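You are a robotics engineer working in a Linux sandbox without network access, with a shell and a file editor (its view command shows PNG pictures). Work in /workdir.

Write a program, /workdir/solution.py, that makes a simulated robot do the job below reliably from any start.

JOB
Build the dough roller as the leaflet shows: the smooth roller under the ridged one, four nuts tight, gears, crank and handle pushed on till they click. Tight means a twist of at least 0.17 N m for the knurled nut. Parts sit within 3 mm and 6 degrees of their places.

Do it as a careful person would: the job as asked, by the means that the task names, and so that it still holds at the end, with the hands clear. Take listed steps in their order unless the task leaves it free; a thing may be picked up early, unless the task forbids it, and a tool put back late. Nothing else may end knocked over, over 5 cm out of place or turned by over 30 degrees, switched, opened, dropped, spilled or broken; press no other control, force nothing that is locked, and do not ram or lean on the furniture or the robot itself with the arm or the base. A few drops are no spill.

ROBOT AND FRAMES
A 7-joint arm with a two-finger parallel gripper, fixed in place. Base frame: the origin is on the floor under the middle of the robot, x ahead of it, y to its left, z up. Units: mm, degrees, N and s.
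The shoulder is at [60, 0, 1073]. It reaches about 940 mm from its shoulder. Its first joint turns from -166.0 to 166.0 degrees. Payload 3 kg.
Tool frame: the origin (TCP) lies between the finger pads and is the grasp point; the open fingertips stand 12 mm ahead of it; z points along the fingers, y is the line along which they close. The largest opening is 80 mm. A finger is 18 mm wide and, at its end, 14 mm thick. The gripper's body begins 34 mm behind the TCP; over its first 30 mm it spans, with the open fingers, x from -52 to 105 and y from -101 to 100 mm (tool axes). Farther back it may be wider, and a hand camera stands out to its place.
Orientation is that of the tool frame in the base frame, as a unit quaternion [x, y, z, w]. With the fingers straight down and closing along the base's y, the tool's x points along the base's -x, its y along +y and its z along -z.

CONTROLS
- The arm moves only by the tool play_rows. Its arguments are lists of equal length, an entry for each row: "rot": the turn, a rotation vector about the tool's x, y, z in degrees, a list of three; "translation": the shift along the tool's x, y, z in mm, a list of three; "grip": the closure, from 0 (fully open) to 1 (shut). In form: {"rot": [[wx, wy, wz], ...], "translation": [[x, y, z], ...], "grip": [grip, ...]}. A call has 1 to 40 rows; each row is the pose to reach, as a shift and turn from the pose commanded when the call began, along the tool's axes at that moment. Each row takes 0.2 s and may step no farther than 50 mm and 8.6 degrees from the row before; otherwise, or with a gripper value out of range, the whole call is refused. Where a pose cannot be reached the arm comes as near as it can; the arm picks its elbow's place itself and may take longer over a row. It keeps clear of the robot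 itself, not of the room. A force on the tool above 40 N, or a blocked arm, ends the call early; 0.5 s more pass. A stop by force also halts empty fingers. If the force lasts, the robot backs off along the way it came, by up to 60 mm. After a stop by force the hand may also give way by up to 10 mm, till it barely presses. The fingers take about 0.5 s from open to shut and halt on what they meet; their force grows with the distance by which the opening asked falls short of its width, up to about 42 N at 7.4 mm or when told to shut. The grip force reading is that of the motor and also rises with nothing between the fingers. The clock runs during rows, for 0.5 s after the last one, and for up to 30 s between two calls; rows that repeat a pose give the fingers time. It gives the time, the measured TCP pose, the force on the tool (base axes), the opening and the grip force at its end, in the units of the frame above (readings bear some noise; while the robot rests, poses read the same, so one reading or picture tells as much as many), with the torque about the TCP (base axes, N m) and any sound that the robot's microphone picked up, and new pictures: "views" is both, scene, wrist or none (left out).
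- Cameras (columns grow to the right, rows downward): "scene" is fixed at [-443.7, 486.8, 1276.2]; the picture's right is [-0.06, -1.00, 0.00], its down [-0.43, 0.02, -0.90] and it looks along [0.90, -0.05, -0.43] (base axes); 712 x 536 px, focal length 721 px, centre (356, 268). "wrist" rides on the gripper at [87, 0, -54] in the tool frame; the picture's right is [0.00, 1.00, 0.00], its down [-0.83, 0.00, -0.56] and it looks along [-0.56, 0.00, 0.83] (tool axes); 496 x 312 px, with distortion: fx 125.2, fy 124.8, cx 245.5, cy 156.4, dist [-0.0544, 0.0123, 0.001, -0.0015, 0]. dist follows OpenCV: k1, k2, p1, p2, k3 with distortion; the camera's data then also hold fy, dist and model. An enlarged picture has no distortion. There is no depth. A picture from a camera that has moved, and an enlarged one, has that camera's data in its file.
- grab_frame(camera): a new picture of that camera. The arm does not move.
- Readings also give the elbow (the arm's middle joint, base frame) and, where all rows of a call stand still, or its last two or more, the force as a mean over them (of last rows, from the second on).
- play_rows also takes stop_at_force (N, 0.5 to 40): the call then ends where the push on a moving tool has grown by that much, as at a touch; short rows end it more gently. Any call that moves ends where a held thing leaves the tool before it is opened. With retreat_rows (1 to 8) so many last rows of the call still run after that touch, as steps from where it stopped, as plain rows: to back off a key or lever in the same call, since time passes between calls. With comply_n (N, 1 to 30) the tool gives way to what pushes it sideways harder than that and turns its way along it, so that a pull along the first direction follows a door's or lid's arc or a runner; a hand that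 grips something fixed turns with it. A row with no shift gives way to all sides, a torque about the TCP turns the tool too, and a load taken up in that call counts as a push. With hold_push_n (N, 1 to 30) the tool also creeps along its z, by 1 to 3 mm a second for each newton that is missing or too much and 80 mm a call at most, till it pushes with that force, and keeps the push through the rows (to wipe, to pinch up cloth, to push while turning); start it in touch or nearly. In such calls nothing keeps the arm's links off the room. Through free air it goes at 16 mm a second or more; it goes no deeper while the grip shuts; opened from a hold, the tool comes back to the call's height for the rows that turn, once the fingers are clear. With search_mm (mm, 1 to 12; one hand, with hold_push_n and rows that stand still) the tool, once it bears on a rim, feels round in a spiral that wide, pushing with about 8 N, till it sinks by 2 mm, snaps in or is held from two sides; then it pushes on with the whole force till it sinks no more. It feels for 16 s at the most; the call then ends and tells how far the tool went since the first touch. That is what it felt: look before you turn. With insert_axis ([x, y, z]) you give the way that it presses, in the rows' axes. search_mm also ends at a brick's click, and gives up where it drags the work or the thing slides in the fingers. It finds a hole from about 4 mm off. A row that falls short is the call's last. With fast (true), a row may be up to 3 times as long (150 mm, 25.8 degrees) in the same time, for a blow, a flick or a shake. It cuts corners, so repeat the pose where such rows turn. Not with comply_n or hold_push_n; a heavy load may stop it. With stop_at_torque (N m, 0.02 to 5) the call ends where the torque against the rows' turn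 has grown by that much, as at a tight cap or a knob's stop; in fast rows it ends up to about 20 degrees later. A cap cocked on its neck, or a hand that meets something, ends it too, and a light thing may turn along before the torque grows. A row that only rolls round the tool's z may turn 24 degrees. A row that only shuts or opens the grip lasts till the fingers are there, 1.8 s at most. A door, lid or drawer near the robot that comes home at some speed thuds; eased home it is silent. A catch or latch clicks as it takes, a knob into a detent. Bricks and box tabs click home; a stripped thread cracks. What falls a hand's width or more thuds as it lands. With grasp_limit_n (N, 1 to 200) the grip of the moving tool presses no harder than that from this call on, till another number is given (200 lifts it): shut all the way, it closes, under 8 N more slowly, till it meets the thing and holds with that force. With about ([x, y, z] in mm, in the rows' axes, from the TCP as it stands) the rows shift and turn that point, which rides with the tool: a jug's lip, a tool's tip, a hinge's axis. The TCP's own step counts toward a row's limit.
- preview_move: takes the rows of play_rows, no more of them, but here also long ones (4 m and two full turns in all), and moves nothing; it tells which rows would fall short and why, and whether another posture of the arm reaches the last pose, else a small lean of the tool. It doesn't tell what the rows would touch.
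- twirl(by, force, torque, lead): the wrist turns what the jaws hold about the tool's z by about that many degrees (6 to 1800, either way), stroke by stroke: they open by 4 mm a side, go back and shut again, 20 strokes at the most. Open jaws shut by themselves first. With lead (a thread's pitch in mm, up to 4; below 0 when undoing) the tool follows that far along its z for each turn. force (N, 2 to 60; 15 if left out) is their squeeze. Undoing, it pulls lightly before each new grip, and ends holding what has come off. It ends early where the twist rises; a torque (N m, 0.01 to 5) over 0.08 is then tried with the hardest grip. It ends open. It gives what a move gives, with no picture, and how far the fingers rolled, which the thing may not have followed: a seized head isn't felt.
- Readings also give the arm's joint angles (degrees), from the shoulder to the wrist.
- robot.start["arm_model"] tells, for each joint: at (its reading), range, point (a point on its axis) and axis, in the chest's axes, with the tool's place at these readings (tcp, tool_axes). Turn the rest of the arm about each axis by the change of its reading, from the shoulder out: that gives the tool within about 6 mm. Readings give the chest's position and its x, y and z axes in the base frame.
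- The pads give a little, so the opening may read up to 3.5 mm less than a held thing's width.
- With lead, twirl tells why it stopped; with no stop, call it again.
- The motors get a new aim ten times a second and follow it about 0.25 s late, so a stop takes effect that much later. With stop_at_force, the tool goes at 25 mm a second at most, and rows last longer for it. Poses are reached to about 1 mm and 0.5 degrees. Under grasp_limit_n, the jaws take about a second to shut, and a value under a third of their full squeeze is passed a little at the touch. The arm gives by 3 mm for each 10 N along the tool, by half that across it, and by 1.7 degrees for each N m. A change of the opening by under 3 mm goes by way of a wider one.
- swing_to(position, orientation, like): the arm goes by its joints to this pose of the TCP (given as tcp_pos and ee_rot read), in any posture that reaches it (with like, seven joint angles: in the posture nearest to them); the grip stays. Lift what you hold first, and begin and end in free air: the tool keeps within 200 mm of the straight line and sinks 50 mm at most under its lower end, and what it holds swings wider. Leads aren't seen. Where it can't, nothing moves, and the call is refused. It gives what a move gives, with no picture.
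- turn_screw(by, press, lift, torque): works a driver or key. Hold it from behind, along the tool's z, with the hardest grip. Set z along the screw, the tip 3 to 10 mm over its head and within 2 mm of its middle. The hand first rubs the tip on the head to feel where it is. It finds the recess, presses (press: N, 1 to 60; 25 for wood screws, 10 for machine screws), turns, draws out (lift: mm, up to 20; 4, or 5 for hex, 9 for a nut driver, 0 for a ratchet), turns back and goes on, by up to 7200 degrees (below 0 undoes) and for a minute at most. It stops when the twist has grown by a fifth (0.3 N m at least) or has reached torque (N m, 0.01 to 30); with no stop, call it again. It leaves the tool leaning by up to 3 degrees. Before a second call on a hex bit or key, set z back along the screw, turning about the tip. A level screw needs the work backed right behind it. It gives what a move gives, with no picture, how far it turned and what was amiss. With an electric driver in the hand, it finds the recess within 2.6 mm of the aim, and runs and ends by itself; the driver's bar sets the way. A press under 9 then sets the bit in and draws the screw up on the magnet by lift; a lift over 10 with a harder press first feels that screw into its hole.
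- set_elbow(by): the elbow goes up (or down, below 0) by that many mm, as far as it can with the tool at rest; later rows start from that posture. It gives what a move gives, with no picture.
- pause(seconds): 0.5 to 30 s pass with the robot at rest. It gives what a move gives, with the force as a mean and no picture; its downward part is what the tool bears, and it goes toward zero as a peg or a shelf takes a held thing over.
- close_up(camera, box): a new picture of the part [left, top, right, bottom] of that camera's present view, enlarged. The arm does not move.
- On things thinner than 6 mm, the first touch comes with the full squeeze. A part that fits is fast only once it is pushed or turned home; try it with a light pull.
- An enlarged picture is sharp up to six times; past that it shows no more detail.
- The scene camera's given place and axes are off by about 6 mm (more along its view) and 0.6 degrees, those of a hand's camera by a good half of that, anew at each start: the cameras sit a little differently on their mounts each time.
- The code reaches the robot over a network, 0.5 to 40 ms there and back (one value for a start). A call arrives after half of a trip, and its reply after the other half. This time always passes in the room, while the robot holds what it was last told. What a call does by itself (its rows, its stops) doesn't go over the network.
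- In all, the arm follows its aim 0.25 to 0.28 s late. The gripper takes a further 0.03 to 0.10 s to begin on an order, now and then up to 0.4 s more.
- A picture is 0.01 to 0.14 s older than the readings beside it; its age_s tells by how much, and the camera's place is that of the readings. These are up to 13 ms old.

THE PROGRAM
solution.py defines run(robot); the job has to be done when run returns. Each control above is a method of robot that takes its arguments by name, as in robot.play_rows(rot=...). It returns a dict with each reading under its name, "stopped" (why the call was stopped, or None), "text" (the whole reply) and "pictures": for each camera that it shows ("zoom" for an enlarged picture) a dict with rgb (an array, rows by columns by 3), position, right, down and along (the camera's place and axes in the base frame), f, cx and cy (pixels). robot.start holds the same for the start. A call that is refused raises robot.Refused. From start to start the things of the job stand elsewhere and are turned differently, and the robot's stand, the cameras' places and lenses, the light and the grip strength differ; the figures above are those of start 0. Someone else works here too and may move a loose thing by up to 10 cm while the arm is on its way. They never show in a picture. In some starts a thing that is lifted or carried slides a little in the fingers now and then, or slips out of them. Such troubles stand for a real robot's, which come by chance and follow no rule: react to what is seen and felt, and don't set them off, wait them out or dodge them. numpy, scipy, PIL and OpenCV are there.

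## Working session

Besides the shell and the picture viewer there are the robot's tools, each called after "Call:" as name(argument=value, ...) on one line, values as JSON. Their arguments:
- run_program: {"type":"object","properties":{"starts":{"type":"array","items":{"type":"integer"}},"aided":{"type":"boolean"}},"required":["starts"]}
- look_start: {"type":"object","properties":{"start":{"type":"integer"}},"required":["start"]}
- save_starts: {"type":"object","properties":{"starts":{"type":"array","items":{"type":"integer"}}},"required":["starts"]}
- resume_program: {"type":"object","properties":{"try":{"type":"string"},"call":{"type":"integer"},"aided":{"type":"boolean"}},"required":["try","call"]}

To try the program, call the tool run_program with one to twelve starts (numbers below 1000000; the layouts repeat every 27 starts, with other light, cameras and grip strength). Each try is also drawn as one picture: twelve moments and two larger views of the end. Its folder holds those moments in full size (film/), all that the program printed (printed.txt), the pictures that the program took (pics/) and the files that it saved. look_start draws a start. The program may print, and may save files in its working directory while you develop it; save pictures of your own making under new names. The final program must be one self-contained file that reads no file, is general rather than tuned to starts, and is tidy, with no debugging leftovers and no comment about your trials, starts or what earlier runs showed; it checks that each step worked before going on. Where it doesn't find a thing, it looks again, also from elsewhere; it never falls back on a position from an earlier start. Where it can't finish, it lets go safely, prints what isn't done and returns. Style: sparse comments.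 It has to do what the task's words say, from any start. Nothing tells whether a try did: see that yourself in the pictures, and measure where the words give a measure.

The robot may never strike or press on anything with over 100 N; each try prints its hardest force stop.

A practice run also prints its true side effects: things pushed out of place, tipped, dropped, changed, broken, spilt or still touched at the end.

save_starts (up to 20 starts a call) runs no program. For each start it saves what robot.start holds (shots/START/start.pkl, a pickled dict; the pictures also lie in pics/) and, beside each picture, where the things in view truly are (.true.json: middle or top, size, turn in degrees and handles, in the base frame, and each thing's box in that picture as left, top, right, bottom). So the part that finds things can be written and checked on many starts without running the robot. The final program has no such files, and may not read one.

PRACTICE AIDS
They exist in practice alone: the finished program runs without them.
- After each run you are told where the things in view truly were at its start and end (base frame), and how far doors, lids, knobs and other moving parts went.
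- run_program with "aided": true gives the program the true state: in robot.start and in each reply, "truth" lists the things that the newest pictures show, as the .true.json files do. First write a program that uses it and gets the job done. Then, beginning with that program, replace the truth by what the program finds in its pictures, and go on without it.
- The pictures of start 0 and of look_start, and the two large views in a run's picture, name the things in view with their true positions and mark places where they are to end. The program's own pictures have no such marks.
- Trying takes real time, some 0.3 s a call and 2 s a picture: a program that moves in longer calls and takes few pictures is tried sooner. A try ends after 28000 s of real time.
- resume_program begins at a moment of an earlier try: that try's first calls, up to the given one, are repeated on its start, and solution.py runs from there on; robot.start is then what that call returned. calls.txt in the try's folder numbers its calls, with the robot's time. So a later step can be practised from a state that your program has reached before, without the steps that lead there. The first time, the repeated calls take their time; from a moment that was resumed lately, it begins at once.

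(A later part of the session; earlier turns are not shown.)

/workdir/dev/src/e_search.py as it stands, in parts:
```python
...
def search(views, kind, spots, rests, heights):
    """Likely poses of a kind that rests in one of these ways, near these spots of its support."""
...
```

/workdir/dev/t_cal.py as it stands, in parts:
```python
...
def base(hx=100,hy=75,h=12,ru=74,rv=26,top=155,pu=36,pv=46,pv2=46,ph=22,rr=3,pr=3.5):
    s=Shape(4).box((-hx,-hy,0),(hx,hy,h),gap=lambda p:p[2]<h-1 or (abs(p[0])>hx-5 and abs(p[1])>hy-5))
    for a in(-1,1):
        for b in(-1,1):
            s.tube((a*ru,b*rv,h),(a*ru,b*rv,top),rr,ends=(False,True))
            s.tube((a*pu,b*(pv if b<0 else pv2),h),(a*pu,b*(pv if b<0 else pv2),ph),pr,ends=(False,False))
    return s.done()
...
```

View /workdir/pics/a.jpg

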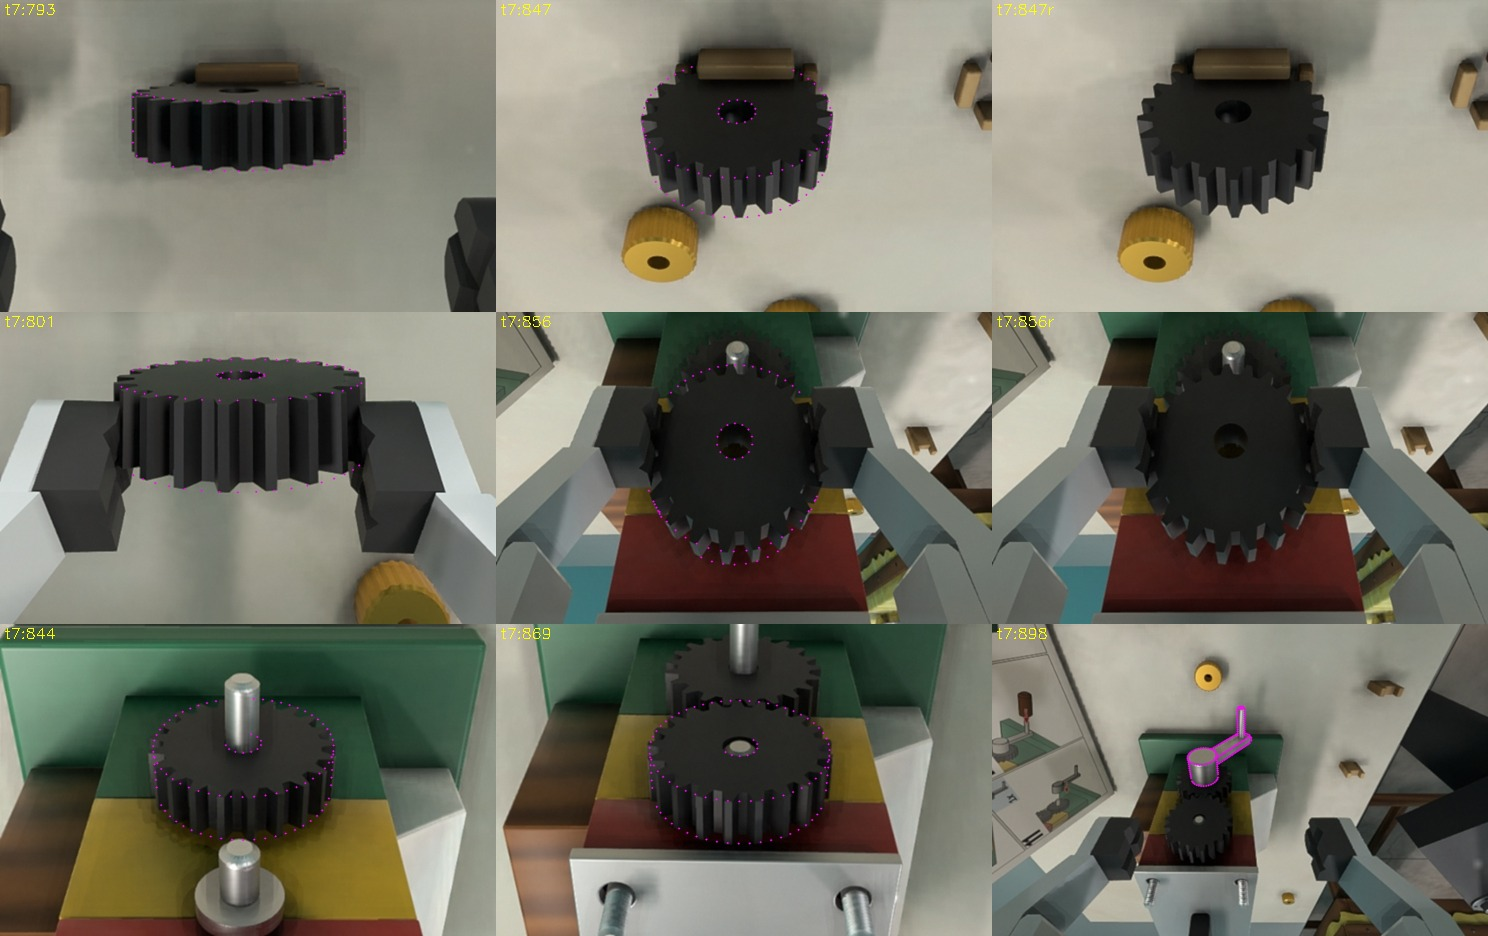

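```bash
cd /workdir/dev; cat > t9.py <<'EOF'
import re,glob,sys,numpy as np
np.set_printoptions(precision=1,suppress=True,linewidth=170,formatter={'float':lambda x:'%5.1f'%x})
def arrs(l): return [np.array(a.split(),float) for a in re.findall(r'\[([-\d. e]+)\]',l)[1:]]
for f in sorted(glob.glob(f'/workdir/runs/{sys.argv[1]}*/log.txt')):
    for l in open(f):
        w=l.split('] ',1)[-1].strip()
        if w.startswith('STEP'): kind=w[5:11]; rem=0
        elif w.startswith('gripped'): hold=np.zeros(6); wd=float(w.split()[2]); rem=0; first=None;nb=0
        elif w.startswith('hold'): hold+=arrs(l)[0]
        elif w.startswith('base now'): base=arrs(l)[0]; bs=w.split()[2:4]; nb+=1
        elif w.startswith('fit'): fit=re.search(r'tilt(\d+).*spin(\S+)',w).groups()
        elif w.startswith('before'): bef=arrs(l)[0]
        elif w.startswith('remedy'): rem+=1
        elif w.startswith('at ['): at=arrs(l)[0]; fo=arrs(l)[1]
        elif w.startswith('released') and kind[:4] in sys.argv[2].split(',') and nb==1:
            print(f.split('/')[-2][-2:],kind,'w%2.0f t%2s s%4s'%(wd,*fit),'hold',hold[[0,1,2,4]],'base',base[[0,1,3]],'%4s %3s'%tuple(bs),'bef',bef[:2],'at',at,'r',rem)
EOF
python t9.py 014 tall,midd,cap\ ,guar,feed,outl | sort -k2,2 -s
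```

```text
t0 cap bl w74 t16 s-180 hold [ -0.4  -0.3  -0.2  -1.4] base [  0.0   0.4  -0.5] 0.78 500 bef [  0.8   0.8] at [ -1.2   0.4  -0.1] r 1
t0 cap bl w16 t 0 s  90 hold [ -0.8  -0.2  -0.2   0.3] base [ -0.2  -0.1   0.4] 0.74 569 bef [ -0.2  -0.2] at [ -0.4   0.8   0.3] r 0
t1 cap bl w74 t 1 s-180 hold [ -2.2  -0.5   0.7   0.8] base [  0.5   0.3   0.1] 0.90 401 bef [  0.0  -1.2] at [ -2.1   0.2  -1.8] r 1
t1 cap bl w74 t 2 s  -0 hold [ -0.9   0.1   0.2   1.6] base [ -0.8  -0.3   0.0] 0.82 425 bef [ -0.1  -0.1] at [  0.9  -0.9  -1.5] r 0
t3 cap bl w16 t 1 s -90 hold [ -0.5  -0.6   0.3  -0.4] base [ -0.4   1.2   0.0] 0.88 279 bef [  0.7  -0.5] at [ -0.6  -0.3  -0.9] r 1
t3 cap bl w16 t15 s  90 hold [  0.1  -0.0   0.3  -0.4] base [ -0.3   0.3   0.1] 0.95 168 bef [  0.1  -0.5] at [  1.2  -0.5  -0.3] r 0
t5 cap bl w74 t 0 s 180 hold [ -1.6   0.1   0.3   0.1] base [  0.5  -0.0  -0.0] 0.89 398 bef [  0.3  -0.5] at [ -2.2   0.5  -1.3] r 1
t5 cap bl w16 t16 s  90 hold [ -0.9  -0.2  -0.1  -0.6] base [  0.1   0.3   0.1] 0.73 378 bef [  1.2   0.7] at [ -0.8  -0.0  -0.2] r 0
t6 cap bl w74 t 1 s-180 hold [ -1.5   0.1   0.8   0.2] base [  0.2   0.1  -0.4] 0.67 467 bef [  0.1  -0.9] at [ -2.8  -0.1   2.2] r 1
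t6 cap bl w74 t 1 s-180 hold [ -1.5   0.0  -0.1   0.3] base [ -0.0   0.1   0.3] 0.56 667 bef [ -0.7   1.0] at [ -1.0   0.3   1.9] r 1
t7 cap bl w74 t 1 s-179 hold [ -1.9  -0.0   0.2   0.9] base [ -0.5   1.2  -1.2] 0.75 382 bef [ -0.9  -0.1] at [ -1.6   0.4  -0.9] r 1
t8 cap bl w74 t 2 s 180 hold [ -1.3  -0.3   0.4  -0.7] base [  0.1  -0.0  -0.0] 0.87 402 bef [ -0.1   0.1] at [ -1.9   0.8  -1.4] r 1
t8 cap bl w74 t 1 s 180 hold [ -0.6  -0.1  -0.1   0.2] base [  0.8   0.2   0.1] 0.90 621 bef [  0.4   0.2] at [ -1.1   0.5  -0.8] r 1
t0 feed b w44 t 1 s 180 hold [  0.4  -0.2  -0.0   1.5] base [  0.2   0.1   0.4] 0.68 213 bef [ -0.1  -0.1] at [ -0.1  -0.4   0.1] r 0
t6 feed b w44 t 0 s 180 hold [  1.0   0.4  -0.7   0.2] base [ -0.3  -0.9   0.4] 0.87 175 bef [ -0.1  -0.0] at [ -0.6  -0.2  -1.8] r 0
t7 feed b w44 t 0 s 180 hold [  0.4  -0.0   0.2   0.4] base [  0.1  -0.2   0.3] 0.72 150 bef [ -0.2  -1.5] at [ -0.1  -0.7  -0.6] r 0
t0 guard  w12 t 0 s 180 hold [ -0.1  -0.4   0.0   0.3] base [  0.1  -0.1  -0.0] 0.83 102 bef [  0.5  -0.1] at [ -0.7   0.1  -0.4] r 0
t3 guard  w12 t 0 s-180 hold [ -0.2  -0.0   0.1   0.3] base [  2.8   0.1   0.2] 1.00   3 bef [ -0.2   0.9] at [ -1.9   1.2   1.5] r 1
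t5 guard  w12 t 0 s-180 hold [ -0.1  -0.1  -0.2  -0.1] base [  0.2  -0.0   0.0] 0.81  33 bef [ -0.4   0.3] at [ -1.6  -0.9   2.4] r 0
t6 guard  w12 t 0 s-180 hold [ -0.1   0.0  -0.1  -0.1] base [  0.4  -0.1  -0.0] 0.63  85 bef [  0.3   0.3] at [ -0.7  -1.2   2.2] r 0
t7 guard  w12 t15 s   0 hold [  0.4  -0.2   0.2   0.0] base [  0.1   2.4  -0.2] 0.74  21 bef [ -0.5  -1.0] at [ -0.3  -0.5   2.1] r 0
t8 guard  w12 t 0 s-180 hold [ -0.1   0.2   0.1  -0.3] base [ -0.3   0.2   0.1] 1.00  10 bef [  0.5  -0.3] at [ -0.1   0.6  -0.6] r 0
t0 middle w74 t30 s-180 hold [  0.5  -0.4   0.4  -0.4] base [ -0.2   0.3  -0.1] 0.74 411 bef [ -0.5   0.3] at [ -1.0   1.0  -0.1] r 0
t0 middle w74 t30 s-180 hold [ -0.2  -0.2   0.2   0.0] base [ -0.3   0.2  -0.1] 0.87 297 bef [ -0.2  -0.3] at [ -0.4   0.4  -0.5] r 0
t1 middle w74 t30 s-180 hold [ -0.9  -1.0   0.8  -0.2] base [ -0.2   0.5   0.1] 0.92 292 bef [  0.2   0.1] at [ -0.3  -0.3  -1.5] r 0
t1 middle w74 t30 s 180 hold [  0.1  -0.2  -0.5  -0.7] base [  1.3  -0.3   0.1] 0.87 507 bef [  0.3   0.2] at [ -0.3  -1.5  -1.5] r 1
t3 middle w74 t30 s-180 hold [  0.3  -0.1  -0.3  -0.1] base [ -0.2   0.5   0.1] 0.87 210 bef [  0.1  -0.9] at [ -1.1   1.2  -0.7] r 1
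t3 middle w74 t30 s   0 hold [  0.2  -0.8   0.2  -0.2] base [  0.7  -0.2  -0.2] 0.95 241 bef [  0.4  -0.6] at [ -0.3   0.4  -0.6] r 0
t5 middle w74 t30 s 180 hold [ -0.4  -0.6   0.6  -0.1] base [ -0.8   0.1  -0.1] 0.88 259 bef [  0.6  -0.1] at [  0.0   1.2  -0.8] r 0
t5 middle w74 t30 s-180 hold [ -0.9  -0.5   0.1   0.1] base [ -0.6   0.2  -0.1] 0.89 244 bef [ -0.7   0.4] at [  0.5   0.6  -1.0] r 0
t6 middle w16 t15 s  90 hold [  0.2   0.0  -0.6   0.0] base [ -0.1  -0.7   0.1] 0.68 490 bef [ -0.2  -0.9] at [ -0.3   0.9   9.9] r 0
t6 middle w16 t15 s  90 hold [ -0.2   0.1   0.0  -0.2] base [  0.0  -0.9   0.0] 0.63 471 bef [ -0.7  -0.3] at [  0.5   1.1  10.2] r 0
t7 middle w74 t30 s-180 hold [ -0.1   0.1  -0.9   0.1] base [ -0.0  -0.2  -0.1] 0.77 381 bef [ -0.7  -0.1] at [ -0.8  -0.4  -0.5] r 1
t7 middle w74 t45 s 180 hold [  0.8   0.2   0.3   0.4] base [ -0.9  -0.5   0.1] 0.73 205 bef [  0.6  -0.1] at [ -0.5   1.2   0.3] r 0
t8 middle w74 t30 s  -0 hold [ -0.4  -0.6  -0.0   0.2] base [  0.2  -0.2   0.0] 0.94 235 bef [  0.3  -0.4] at [ -0.3   0.6  -0.9] r 0
t8 middle w74 t46 s-180 hold [  1.5   0.0   1.2   1.1] base [  1.4  -0.0  -0.0] 0.91 846 bef [ -0.2   0.3] at [ -0.7  -0.4  -0.5] r 0
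t0 outlet w44 t 1 s  -1 hold [ -0.2  -0.5  -1.2  -0.5] base [ -0.2   0.8   0.1] 0.96  70 bef [ -0.3  -0.0] at [  0.1  -2.0   1.1] r 0
t6 outlet w44 t 1 s-180 hold [  0.1   0.3  -0.2  -0.8] base [ -0.3   0.4  -0.1] 0.96  98 bef [ -0.6   0.1] at [ -0.4  -1.5   0.1] r 1
t7 outlet w44 t 1 s-180 hold [ -0.1   0.7  -0.8  -0.7] base [  0.2   0.3  -0.1] 0.97  65 bef [  0.3  -0.3] at [  0.1  -1.4   0.9] r 1
t0 tall b w74 t30 s 180 hold [ -0.5  -0.2   0.3  -0.1] base [ -0.1  -0.8  -0.2] 0.86 188 bef [  1.2  -0.1] at [ -1.0   0.8  -0.6] r 1
t0 tall b w74 t30 s-180 hold [ -0.2  -0.5  -0.6  -0.8] base [  0.5   0.4   0.1] 0.82 257 bef [  0.3  -0.1] at [ -0.0  -0.0   0.5] r 0
t1 tall b w74 t30 s 180 hold [ -0.8  -0.7   0.5   0.0] base [ -0.1   0.4   0.0] 0.98  92 bef [  0.5   0.1] at [  0.1   0.2  -1.4] r 0
t1 tall b w74 t30 s-179 hold [  1.1  -0.1   0.9  -0.9] base [  0.6  -0.3   0.2] 0.95 187 bef [ -0.5  -0.4] at [ -0.4   0.4  -0.9] r 0
t3 tall b w74 t30 s  -0 hold [ -0.8  -0.8   0.2   0.1] base [  0.5  -0.2   0.0] 1.00  88 bef [  0.1  -0.2] at [  0.1   1.1  -0.9] r 0
t3 tall b w74 t30 s-180 hold [ -0.5   0.1   0.3  -0.0] base [ -0.6   0.2   0.0] 1.00  71 bef [ -0.2  -0.3] at [  0.1  -0.1  -0.7] r 0
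t5 tall b w74 t30 s  -0 hold [ -0.4   0.3   0.7   0.3] base [  0.3   0.2   0.0] 1.00  62 bef [ -0.1   0.6] at [ -0.4   0.8  -1.1] r 1
t5 tall b w74 t30 s 180 hold [ -0.1  -0.5  -0.2  -0.4] base [  1.0   0.2   0.0] 0.99 187 bef [  0.9  -1.4] at [ -0.5   1.2  -0.7] r 0
t6 tall b w74 t33 s-180 hold [ -3.7  -0.2   3.8  -2.9] base [ -0.3  -1.2  -0.1] 0.86 152 bef [ -0.3  -0.2] at [ -0.1   1.2  -1.4] r 1
t7 tall b w74 t30 s-180 hold [ -0.1   0.1  -0.2  -0.0] base [  0.2  -1.4  -0.1] 0.78 143 bef [ -0.9  -0.4] at [ -1.3   1.6  -0.8] r 1
t7 tall b w74 t30 s 180 hold [ -0.7   0.2  -0.6  -0.8] base [  1.5   0.1   0.3] 0.87 314 bef [ -0.5   0.6] at [ -0.4   1.0  -0.0] r 1
t8 tall b w74 t45 s 180 hold [  1.3   0.0   0.7   0.6] base [  1.4   0.1   0.0] 0.94 211 bef [ -0.7  -0.1] at [ -1.0  -0.2  19.5] r 0
t8 tall b w16 t 0 s  90 hold [ -0.9   0.4   0.5  -0.6] base [ -0.1  -0.1   0.1] 0.99 100 bef [ -0.3  -0.2] at [ -0.4   1.7  43.7] r 1
```

```bash
cd /workdir/dev; wc -l src/*; cat src/a_geom.py src/b_shape.py src/c_parts.py
```

```text
   88 src/a_geom.py
  130 src/b_shape.py
  164 src/c_parts.py
  167 src/d_view.py
  224 src/e_search.py
  227 src/f_arm.py
  107 src/g_survey.py
  212 src/h_world.py
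  262 src/i_plan.py
  229 src/j_job.py
  202 src/k_build.py
 2012 total
"""Builds the dough roller of the leaflet. Units: mm, degrees, N."""
import itertools

import cv2
import numpy as np
from scipy.spatial import cKDTree
from scipy.spatial.transform import Rotation

cv2.setNumThreads(1)

# ---------------------------------------------------------------- frames

X, Y, Z = np.eye(3)
DOWN = np.diag([-1.0, 1.0, -1.0])


def unit(v):
    v = np.asarray(v, float)
    return v / np.maximum(np.linalg.norm(v, axis=-1, keepdims=True), 1e-12)


def norm(v):
    return float(np.linalg.norm(v))


def turn(axis, degrees=1.0):
    return cv2.Rodrigues(np.asarray(axis, float) * np.radians(degrees))[0]


def rotvec(R):
    return Rotation.from_matrix(R[:3, :3]).as_rotvec(degrees=True)


def pose(p=(0, 0, 0), R=None):
    T = np.eye(4)
    T[:3, 3] = p
    if R is not None:
        T[:3, :3] = R
    return T


def twist(x):
    return pose(x[:3], turn(x[3:6]))


def inv(T):
    return pose(-T[:3, :3].T @ T[:3, 3], T[:3, :3].T)


def apply(T, points):
    return np.asarray(points, float) @ T[:3, :3].T + T[:3, 3]


def shifted(T, d):
    T = np.array(T)
    T[..., :3, 3] += d
    return T


def raised(T, height):
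    return shifted(T, max(0.0, height - T[2, 3]) * Z)


def angle(a, b):
    return float(np.degrees(np.arccos(np.clip(unit(a) @ unit(b), -1, 1))))


def heading(v):
    return np.degrees(np.arctan2(v[..., 1], v[..., 0]))


def wrap(a):
    return (a + 180.0) % 360.0 - 180.0


def align(a, b):
    """The least turn that takes direction a to b."""
    axis = np.cross(unit(a), unit(b))
    if norm(axis) < 1e-9:
        axis = np.cross(a, X if abs(unit(a)[0]) < 0.9 else Y)
    return turn(unit(axis), angle(a, b))


def across(axis):
    a = unit(np.cross(axis, X if abs(axis[0]) < 0.9 else Y))
    return a, np.cross(axis, a)


# ---------------------------------------------------------------- shapes


class Shape:
    """Edges for fitting to pictures, and convex solids for hiding and clearance."""

    def __init__(self, step=3.0):
        self.step = step
        self.rows = []
        self.tubes = []
        self.solids = []
        self.hulls = []
        self.skin = []

    def edge(self, a, b, n1, n2=None, weight=1.0):
        a, b = np.asarray(a, float), np.asarray(b, float)
        count = max(1, round(norm(b - a) / self.step) - 1)
        for k in (np.arange(count) + 1) / (count + 1):
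            self.rows.append([*(a + k * (b - a)), *unit(b - a), *n1, *(n1 if n2 is None else n2), weight])
        return self

    def ring(self, centre, normal, radius, rim=False, weight=1.0, arc=None):
        """A circle on a face; a rim is also seen from the side."""
        a, b = across(normal)
        count = max(14, round(6.3 * radius / self.step))
        for t in np.arange(count) * 2 * np.pi / count:
            out = np.cos(t) * a + np.sin(t) * b
            if arc is None or out @ arc > 0.25:
                self.rows.append([*(np.asarray(centre) + radius * out), *np.cross(normal, out), *normal,
                                  *(out if rim else normal), weight])
        return self

    def solid(self, low, high, axis):
        """The convex prism between two like outlines."""
        mid = (low.mean(0) + high.mean(0)) / 2
        sides = unit(np.cross(np.roll(low, -1, 0) - low, axis))
        sides *= np.sign(((low - mid) * sides).sum(1))[:, None]
        normals = np.vstack([sides, -axis, axis])
        self.solids.append((normals, (normals * np.vstack([low, low[0], high[0]])).sum(1)))
        self.hulls.append(np.vstack([low, high]))
        rim = np.vstack([np.linspace(p, q, int(norm(q - p) / 6) + 1, endpoint=False)
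                         for p, q in zip(low, np.roll(low, -1, 0))])
        rise = high[0] - low[0]
        self.skin += [rim + k * rise for k in np.linspace(0, 1, int(norm(rise) / 6) + 2)]
        for k in np.linspace(0, 1, int(np.ptp(low, axis=0).max() / 20) + 2)[:-1]:
            inner = low.mean(0) + k * (rim[::2] - low.mean(0))
            self.skin += [inner, inner + rise]
        return sides

    def prism(self, outline, axis, length, edges=True, gap=None):
        low = np.asarray(outline, float)
        high = low + axis * length
        sides = self.solid(low, high, axis)
        start = len(self.rows)
        for i in range(len(low) if edges else 0):
            j = (i + 1) % len(low)
            self.edge(low[i], low[j], sides[i], -axis)
            self.edge(high[i], high[j], sides[i], axis)
            self.edge(low[i], high[i], sides[i], sides[i - 1])
        if gap:
            self.rows[start:] = [r for r in self.rows[start:] if not gap(r[:3])]
        return self

    def box(self, lo, hi, **options):
        outline = [(lo[0], lo[1], lo[2]), (hi[0], lo[1], lo[2]), (hi[0], hi[1], lo[2]), (lo[0], hi[1], lo[2])]
        return self.prism(outline, Z, hi[2] - lo[2], **options)

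    def tube(self, a, b, radius, ends=(True, True), weight=1.0, inset=1.5):
        a, b = np.asarray(a, float), np.asarray(b, float)
        axis = unit(b - a)
        p, q = across(axis)
        t = np.arange(12)[:, None] * np.pi / 6
        outline = radius * (np.cos(t) * p + np.sin(t) * q)
        self.solid(a + outline, b + outline, axis)
        count = max(2, round(norm(b - a) / self.step))
        if weight:
            self.tubes.append((np.linspace(a + inset * axis, b - inset * axis, count), axis, radius, weight))
        for shown, centre, normal in zip(ends, (a, b), (-axis, axis)):
            if shown:
                self.ring(centre, normal, radius, rim=True, weight=weight)
        return self

    def done(self):
        self.rows = np.array(self.rows).reshape(-1, 13)
        self.skin = np.vstack(self.skin)
        self.corners = np.vstack(self.hulls)
        self.lo, self.hi = self.corners.min(0), self.corners.max(0)
        self.middle = (self.lo + self.hi) / 2
        self.radius = float(np.linalg.norm(self.corners, axis=1).max())
        return self

    def holds(self, points, grow=0.0):
        return np.any([(points @ normals.T < offsets + grow).all(-1) for normals, offsets in self.solids], axis=0)

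    def hides(self, eye, points, grow=-0.4):
        """Which points lie behind the solids, all in the shape's frame."""
        hidden = np.zeros(len(points), bool)
        rays = points - eye
        for normals, offsets in self.solids:
            room = offsets + grow - normals @ eye
            rate = rays @ normals.T
            t = room / np.where(np.abs(rate) < 1e-9, 1e-9, rate)
            enter = np.where(rate < 0, t, 0).max(1)
            leave = np.where(rate >= 0, t, 1).min(1)
            hidden |= np.maximum(enter, 0) < np.minimum(leave, 1)
        return hidden

    def outline(self, eye):
        """Points, directions and weights of the edges seen from eye."""
        r = self.rows
        to_eye = unit(eye - r[:, :3])
        f1, f2 = (to_eye * r[:, 6:9]).sum(1), (to_eye * r[:, 9:12]).sum(1)
        keep = np.maximum(f1, f2) > 0.12
        crease = (np.minimum(f1, f2) > 0) & (f1 != f2)
        weight = r[:, 12] * np.where(crease, 0.4, 1.0)
        points, ways, weights = [r[keep, :3]], [r[keep, 3:6]], [weight[keep]]
        for centres, axis, radius, w in self.tubes:
            off = eye - centres[0]
            off = off - (off @ axis) * axis
            if norm(off) > 1.5 * radius:
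                c = radius / norm(off)
                for side in (-1, 1):
                    points.append(centres + radius * (c * unit(off) + side * np.sqrt(1 - c * c) * np.cross(axis, unit(off))))
                    ways.append(np.tile(axis, (len(centres), 1)))
                    weights.append(np.full(len(centres), w))
        points, ways, weights = np.vstack(points), np.vstack(ways), np.concatenate(weights)
        keep = ~self.hides(eye, points)
        return points[keep], ways[keep], weights[keep]


# ---------------------------------------------------------------- the kit
# The kit's frame: on the board under the middle of the base, x to the crank's side, y away from the label.

PLATE = 16.0
ROD_X, ROD_Y, ROD_TOP = 75.0, 27.0, 155.0
PEG_X, PEG_TOP, RAMP_Y, FEED_Y = 35.0, 24.0, -47.0, 49.0
LOWER, UPPER, CAP_TOP, GUARD_TOP = 71.0, 113.0, 137.0, 141.0
COLLAR, THROW = 89.0, 46.0
SIGNS = list(itertools.product((-1, 1), repeat=2))


def base_shape():
    s = Shape(4).box((-100, -75, 0), (100, 75, PLATE - 2), gap=lambda p: p[2] < PLATE - 3 or min(abs(p[0]) - 95, abs(p[1]) - 70) > 0)
    for a, b in SIGNS:
        x, y = a * ROD_X, b * ROD_Y
        s.tube((x, y, PLATE), (x, y, ROD_TOP - 1), 3, ends=(False, False), inset=8).ring((x, y, ROD_TOP), Z, 2.0, weight=0.6)
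        x, y = a * PEG_X, (RAMP_Y if b < 0 else FEED_Y)
        s.tube((x, y, PLATE), (x, y, PEG_TOP), 3.5, ends=(False, False), weight=0.5, inset=3)
    return s.done()


def block_shape(height, notches):
    h = height / 2
    s = Shape(2.5).box((-8, -37, -h), (8, 37, h), gap=lambda p: abs(p[1]) < 6.5 and np.sign(p[2]) in notches)
    for side in (-1, 1):
        for y in (-ROD_Y, ROD_Y):
            s.ring((0, y, side * h), side * Z, 3.6)
        for end in notches:
            s.ring((side * 8, 0, end * h), side * X, 5.2, arc=-end * Z, weight=1.5)
            s.edge((-8, side * 5.2, end * h), (8, side * 5.2, end * h), end * Z)
    return s.done()


def feed_shape():
    s = Shape().box((-55, -22, -38), (55, 22, 38))
    for x in (-PEG_X, PEG_X):
        s.ring((x, 0, -38), -Z, 4.2)
    return s.done()


def ramp_shape(front=-3.0):
    s = Shape().prism([(-55, -22, -25), (-55, 22, -25), (-55, 22, 25), (-55, -22, front)], X, 110)
    for x in (-PEG_X, PEG_X):
        s.ring((x, 0, -25), -Z, 4.2)
    return s.done()


def roller_shape(radius, tip):
    s = Shape(2.5).tube((-65, 0, 0), (65, 0, 0), radius)
    s.tube((-85.5, 0, 0), (-65, 0, 0), 5, ends=(False, False)).ring((-85.5, 0, 0), -X, 3.7, rim=True)
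    s.tube((65, 0, 0), (85, 0, 0), 5, ends=(False, False)).tube((85, 0, 0), (COLLAR, 0, 0), 8.7)
    return s.tube((COLLAR, 0, 0), (tip, 0, 0), 4, ends=(False, False)).ring((tip, 0, 0), X, 2.7, rim=True).done()


def guard_shape():
    s = Shape().box((-86, -37, 0), (86, 37, 4)).box((-34, -6, 4), (34, 6, 26), gap=lambda p: p[2] < 5)
    for a, b in SIGNS:
        s.ring((a * ROD_X, b * ROD_Y, 4), Z, 3.7)
    return s.done()


def nut_shape():
    s = Shape(2).tube((0, 0, -7), (0, 0, 7), 12)
    return s.ring((0, 0, 7), Z, 3.6, weight=1.5).ring((0, 0, -7), -Z, 3.6, weight=1.5).done()


def gear_shape():
    s = Shape(2.5).tube((-6, 0, 0), (6, 0, 0), 21.3, weight=0.5)
    return s.ring((-6, 0, 0), -X, 4.25, weight=2).ring((6, 0, 0), X, 4.25, weight=2).done()


def crank_shape():
    s = Shape(2).tube((0, 0, 0), (21, 0, 0), 11).ring((0, 0, 0), -X, 5.4)
    s.box((10, -53, -6), (17, -9.5, 6), gap=lambda p: p[1] > -11)
    return s.tube((17, -THROW, 0), (45, -THROW, 0), 3, ends=(False, False)).ring((45, -THROW, 0), X, 2.2, rim=True).done()


def handle_shape():
    s = Shape(2).tube((-22.5, 0, 0), (22.5, 0, 0), 9.5, ends=(True, False))
    return s.ring((22.5, 0, 0), X, 7.8, rim=True, weight=0.5).ring((-22.5, 0, 0), -X, 3.3).done()




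def spins(axis, step):
    return [pose(R=turn(axis, a)) for a in np.arange(0, 360, step)]


def boxes(*corners):
    s = Shape()
    for lo, hi in corners:
        s.box(lo, hi, edges=False)
    return s.done()


class Kind:
    """A sort of part.

    paint: a box inside it that shows its colour. rests: (its up, the paint's height, the period of its turn), the
    usual ones first. pinches: (closing axis, width, grasp points along x, y, z). twins: turns that look nearly alike.
    """

    def __init__(self, name, count, shape, colour, paint, rests, pinches, symmetry=None, usual=1, twins=(), cradle=None,
                 heavy=0.3, step=15.0, axis=None, sharp=0.72, lies=()):
        self.name, self.count, self.shape, self.colour = name, count, shape, colour
        self.rests, self.usual, self.pinches, self.cradle, self.heavy = rests, rests[:usual], pinches, cradle, heavy
        self.step, self.axis, self.sharp, self.lies = step, axis, sharp, list(lies)
        self.symmetry = np.array(symmetry or [np.eye(4)])
        self.twins = [pose(R=turn(axis, 180)) for axis in twins]
        self.paint = np.unique(np.array(list(itertools.product(*np.linspace(*np.array(paint, float), 3).T))), axis=0)


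def either(*values):
    return sorted({sign * v for v in values for sign in (-1, 1)})


def block_kind(name, colour, height, notches):
    h = height / 2
    symmetry = [A @ B for A in spins(Z, 180) for B in spins(X, 180)[:len(notches)]]
    pinches = [(X, 16, [0], either(0, 16, 29), either(0, h - 7, h - 1)), (Y, 74, either(0, 5, 9), [0], either(0, h - 8, h - 3, h + 3)),
               (Z, height, either(0, 5, 9), either(0, 27), [0])]
    return Kind(name, 2, block_shape(height, notches), colour, ((-4, -30, 5 - h), (4, 30, h - 5)),
                [(Z, h, 180), (X, 8, 360), (Y, 37, 360), (-Z, h, 180)], pinches, symmetry, 2, [Y] * (2 - len(notches)))


def roller_kind(name, colour, radius, tip):
    cradle = boxes(*[((x - 4, -9, -22), (x + 4, 9, 2)) for x in (-75, 75)])
    return Kind(name, 1, roller_shape(radius, tip), colour, ((-55, -8, -8), (55, 8, 8)), [(Z, 21, 360)],
                [(Y, 2 * radius, [0], [0], [0, 3])], spins(X, 15), twins=[Z], cradle=cradle, heavy=2, axis=X, sharp=0.55)


RAMP = Kind('outlet ramp', 1, ramp_shape(), 'white', ((-45, -14, -18), (45, 14, -4)),
            [(Z, 14, 360), (-Y, 22, 360), (X, 55, 360), (-X, 55, 360), (unit([0, 28, -44]), 18.5, 360), (Y, 22, 360)],
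            [(Y, 44, either(0, 15, 30, 45), [0], [-14, -7, -3, 0])], heavy=0.6)
FEED = Kind('feed block', 1, feed_shape(), 'brown', ((-45, -14, -30), (45, 14, 30)),
            [(Z, 38, 180), (Y, 22, 360), (X, 55, 360), (-Z, 38, 180)],
            [(Y, 44, either(0, 15, 30, 45), [0], either(0, 16, 28)), (Z, 76, either(0, 22, 44), either(0, 12), [0])],
            spins(Z, 180), 2, [X], heavy=1)
TALL = block_kind('tall block', 'green', 55, (1,))
MIDDLE = block_kind('middle block', 'yellow', 42, (-1, 1))
CAP = block_kind('cap block', 'red', 24, (-1,))
SMOOTH = roller_kind('smooth roller', 'steel', 20, 118.5)
RIDGED = roller_kind('ridged roller', 'yellow', 19.5, 100.5)
GUARD = Kind('guard plate', 1, guard_shape(), 'black', ((-28, -2, 10), (28, 2, 20)), [(Z, 20, 180)],
             [(Y, 12, either(0, 12), [0], [20, 23])], spins(Z, 180), cradle=boxes(((-60, -30, -7), (60, 30, -1))), heavy=1)
NUT = Kind('knurled nut', 4, nut_shape(), 'yellow', ((-6, -6, -3), (6, 6, 3)), [(Z, 7, 0), (X, 12, 180)],
           [(Y, 24, either(0, 5), [0], either(0, 4, 8, 11))], [A @ B for A in spins(Z, 15) for B in spins(X, 180)], axis=Z)
GEAR = Kind('gear', 2, gear_shape(), 'black', ((-2, -11, -11), (2, 11, 11)), [(Z, 21, 180), (X, 6, 0)],
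            [(Y, 41, either(0, 7, 10), [0], either(0, 3, 6))], [A @ B for A in spins(X, 7.5) for B in spins(Z, 180)], 2, step=7.5, axis=X, sharp=0.55,
            cradle=boxes(((-10, -12, -20), (10, 12, -12)), ((-6, -18, -20), (6, 18, -15))))
CRANK = Kind('roller crank', 1, crank_shape(), 'steel', ((6, -4, -4), (15, 4, 4)), [(Z, 17, 360), (-Z, 13, 360), (X, 10.5, 360)],
             [(Y, 64, [14, 18, 21], [-21], either(0, 4, 8)), (Z, 22, [11, 17], [0, 5], [0]), (X, 7, [13.5], [-27], either(0, 5))]
             + [(turn(X, -5.4 * s) @ Y, 64.3, [18, 21], [-20.5], [8 * s, 10 * s]) for s in (1, -1)],
             usual=2, sharp=0.55, lies=[turn(X, -5.4 * s) @ Z * s for s in (1, -1)],
             cradle=boxes(((3, -13, -19), (6.5, 13, -0.5)), ((10, -48, -19), (17, -36, -8))))
HANDLE = Kind('crank handle', 1, handle_shape(), 'brown', ((-17, -3, -3), (17, 3, 3)), [(Z, 13, 360), (X, 22.5, 0), (-X, 22.5, 0)],
              [(Y, 19, either(0, 12), [0], either(0, 3, 6))], spins(X, 15), twins=[Z], axis=X,
              cradle=boxes(((-19, -12, -15), (-13.5, 12, -1)), ((13.5, -12, -15), (19, 12, -1))))
KINDS = [FEED, RIDGED, SMOOTH, GUARD, TALL, MIDDLE, CAP, GEAR, NUT, HANDLE, RAMP, CRANK]

BASE = base_shape()
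CLUTTER = boxes(((-40, -40, 0), (40, 40, 76)))
EASEL = Shape().prism([(8, 124, 0), (8, 262, 265), (8, 310, 0)], X, 432, edges=False).done()
BOARD, TABLE = np.array([[-440.0, -212.0], [442.0, 320.0]]), -12.0
```

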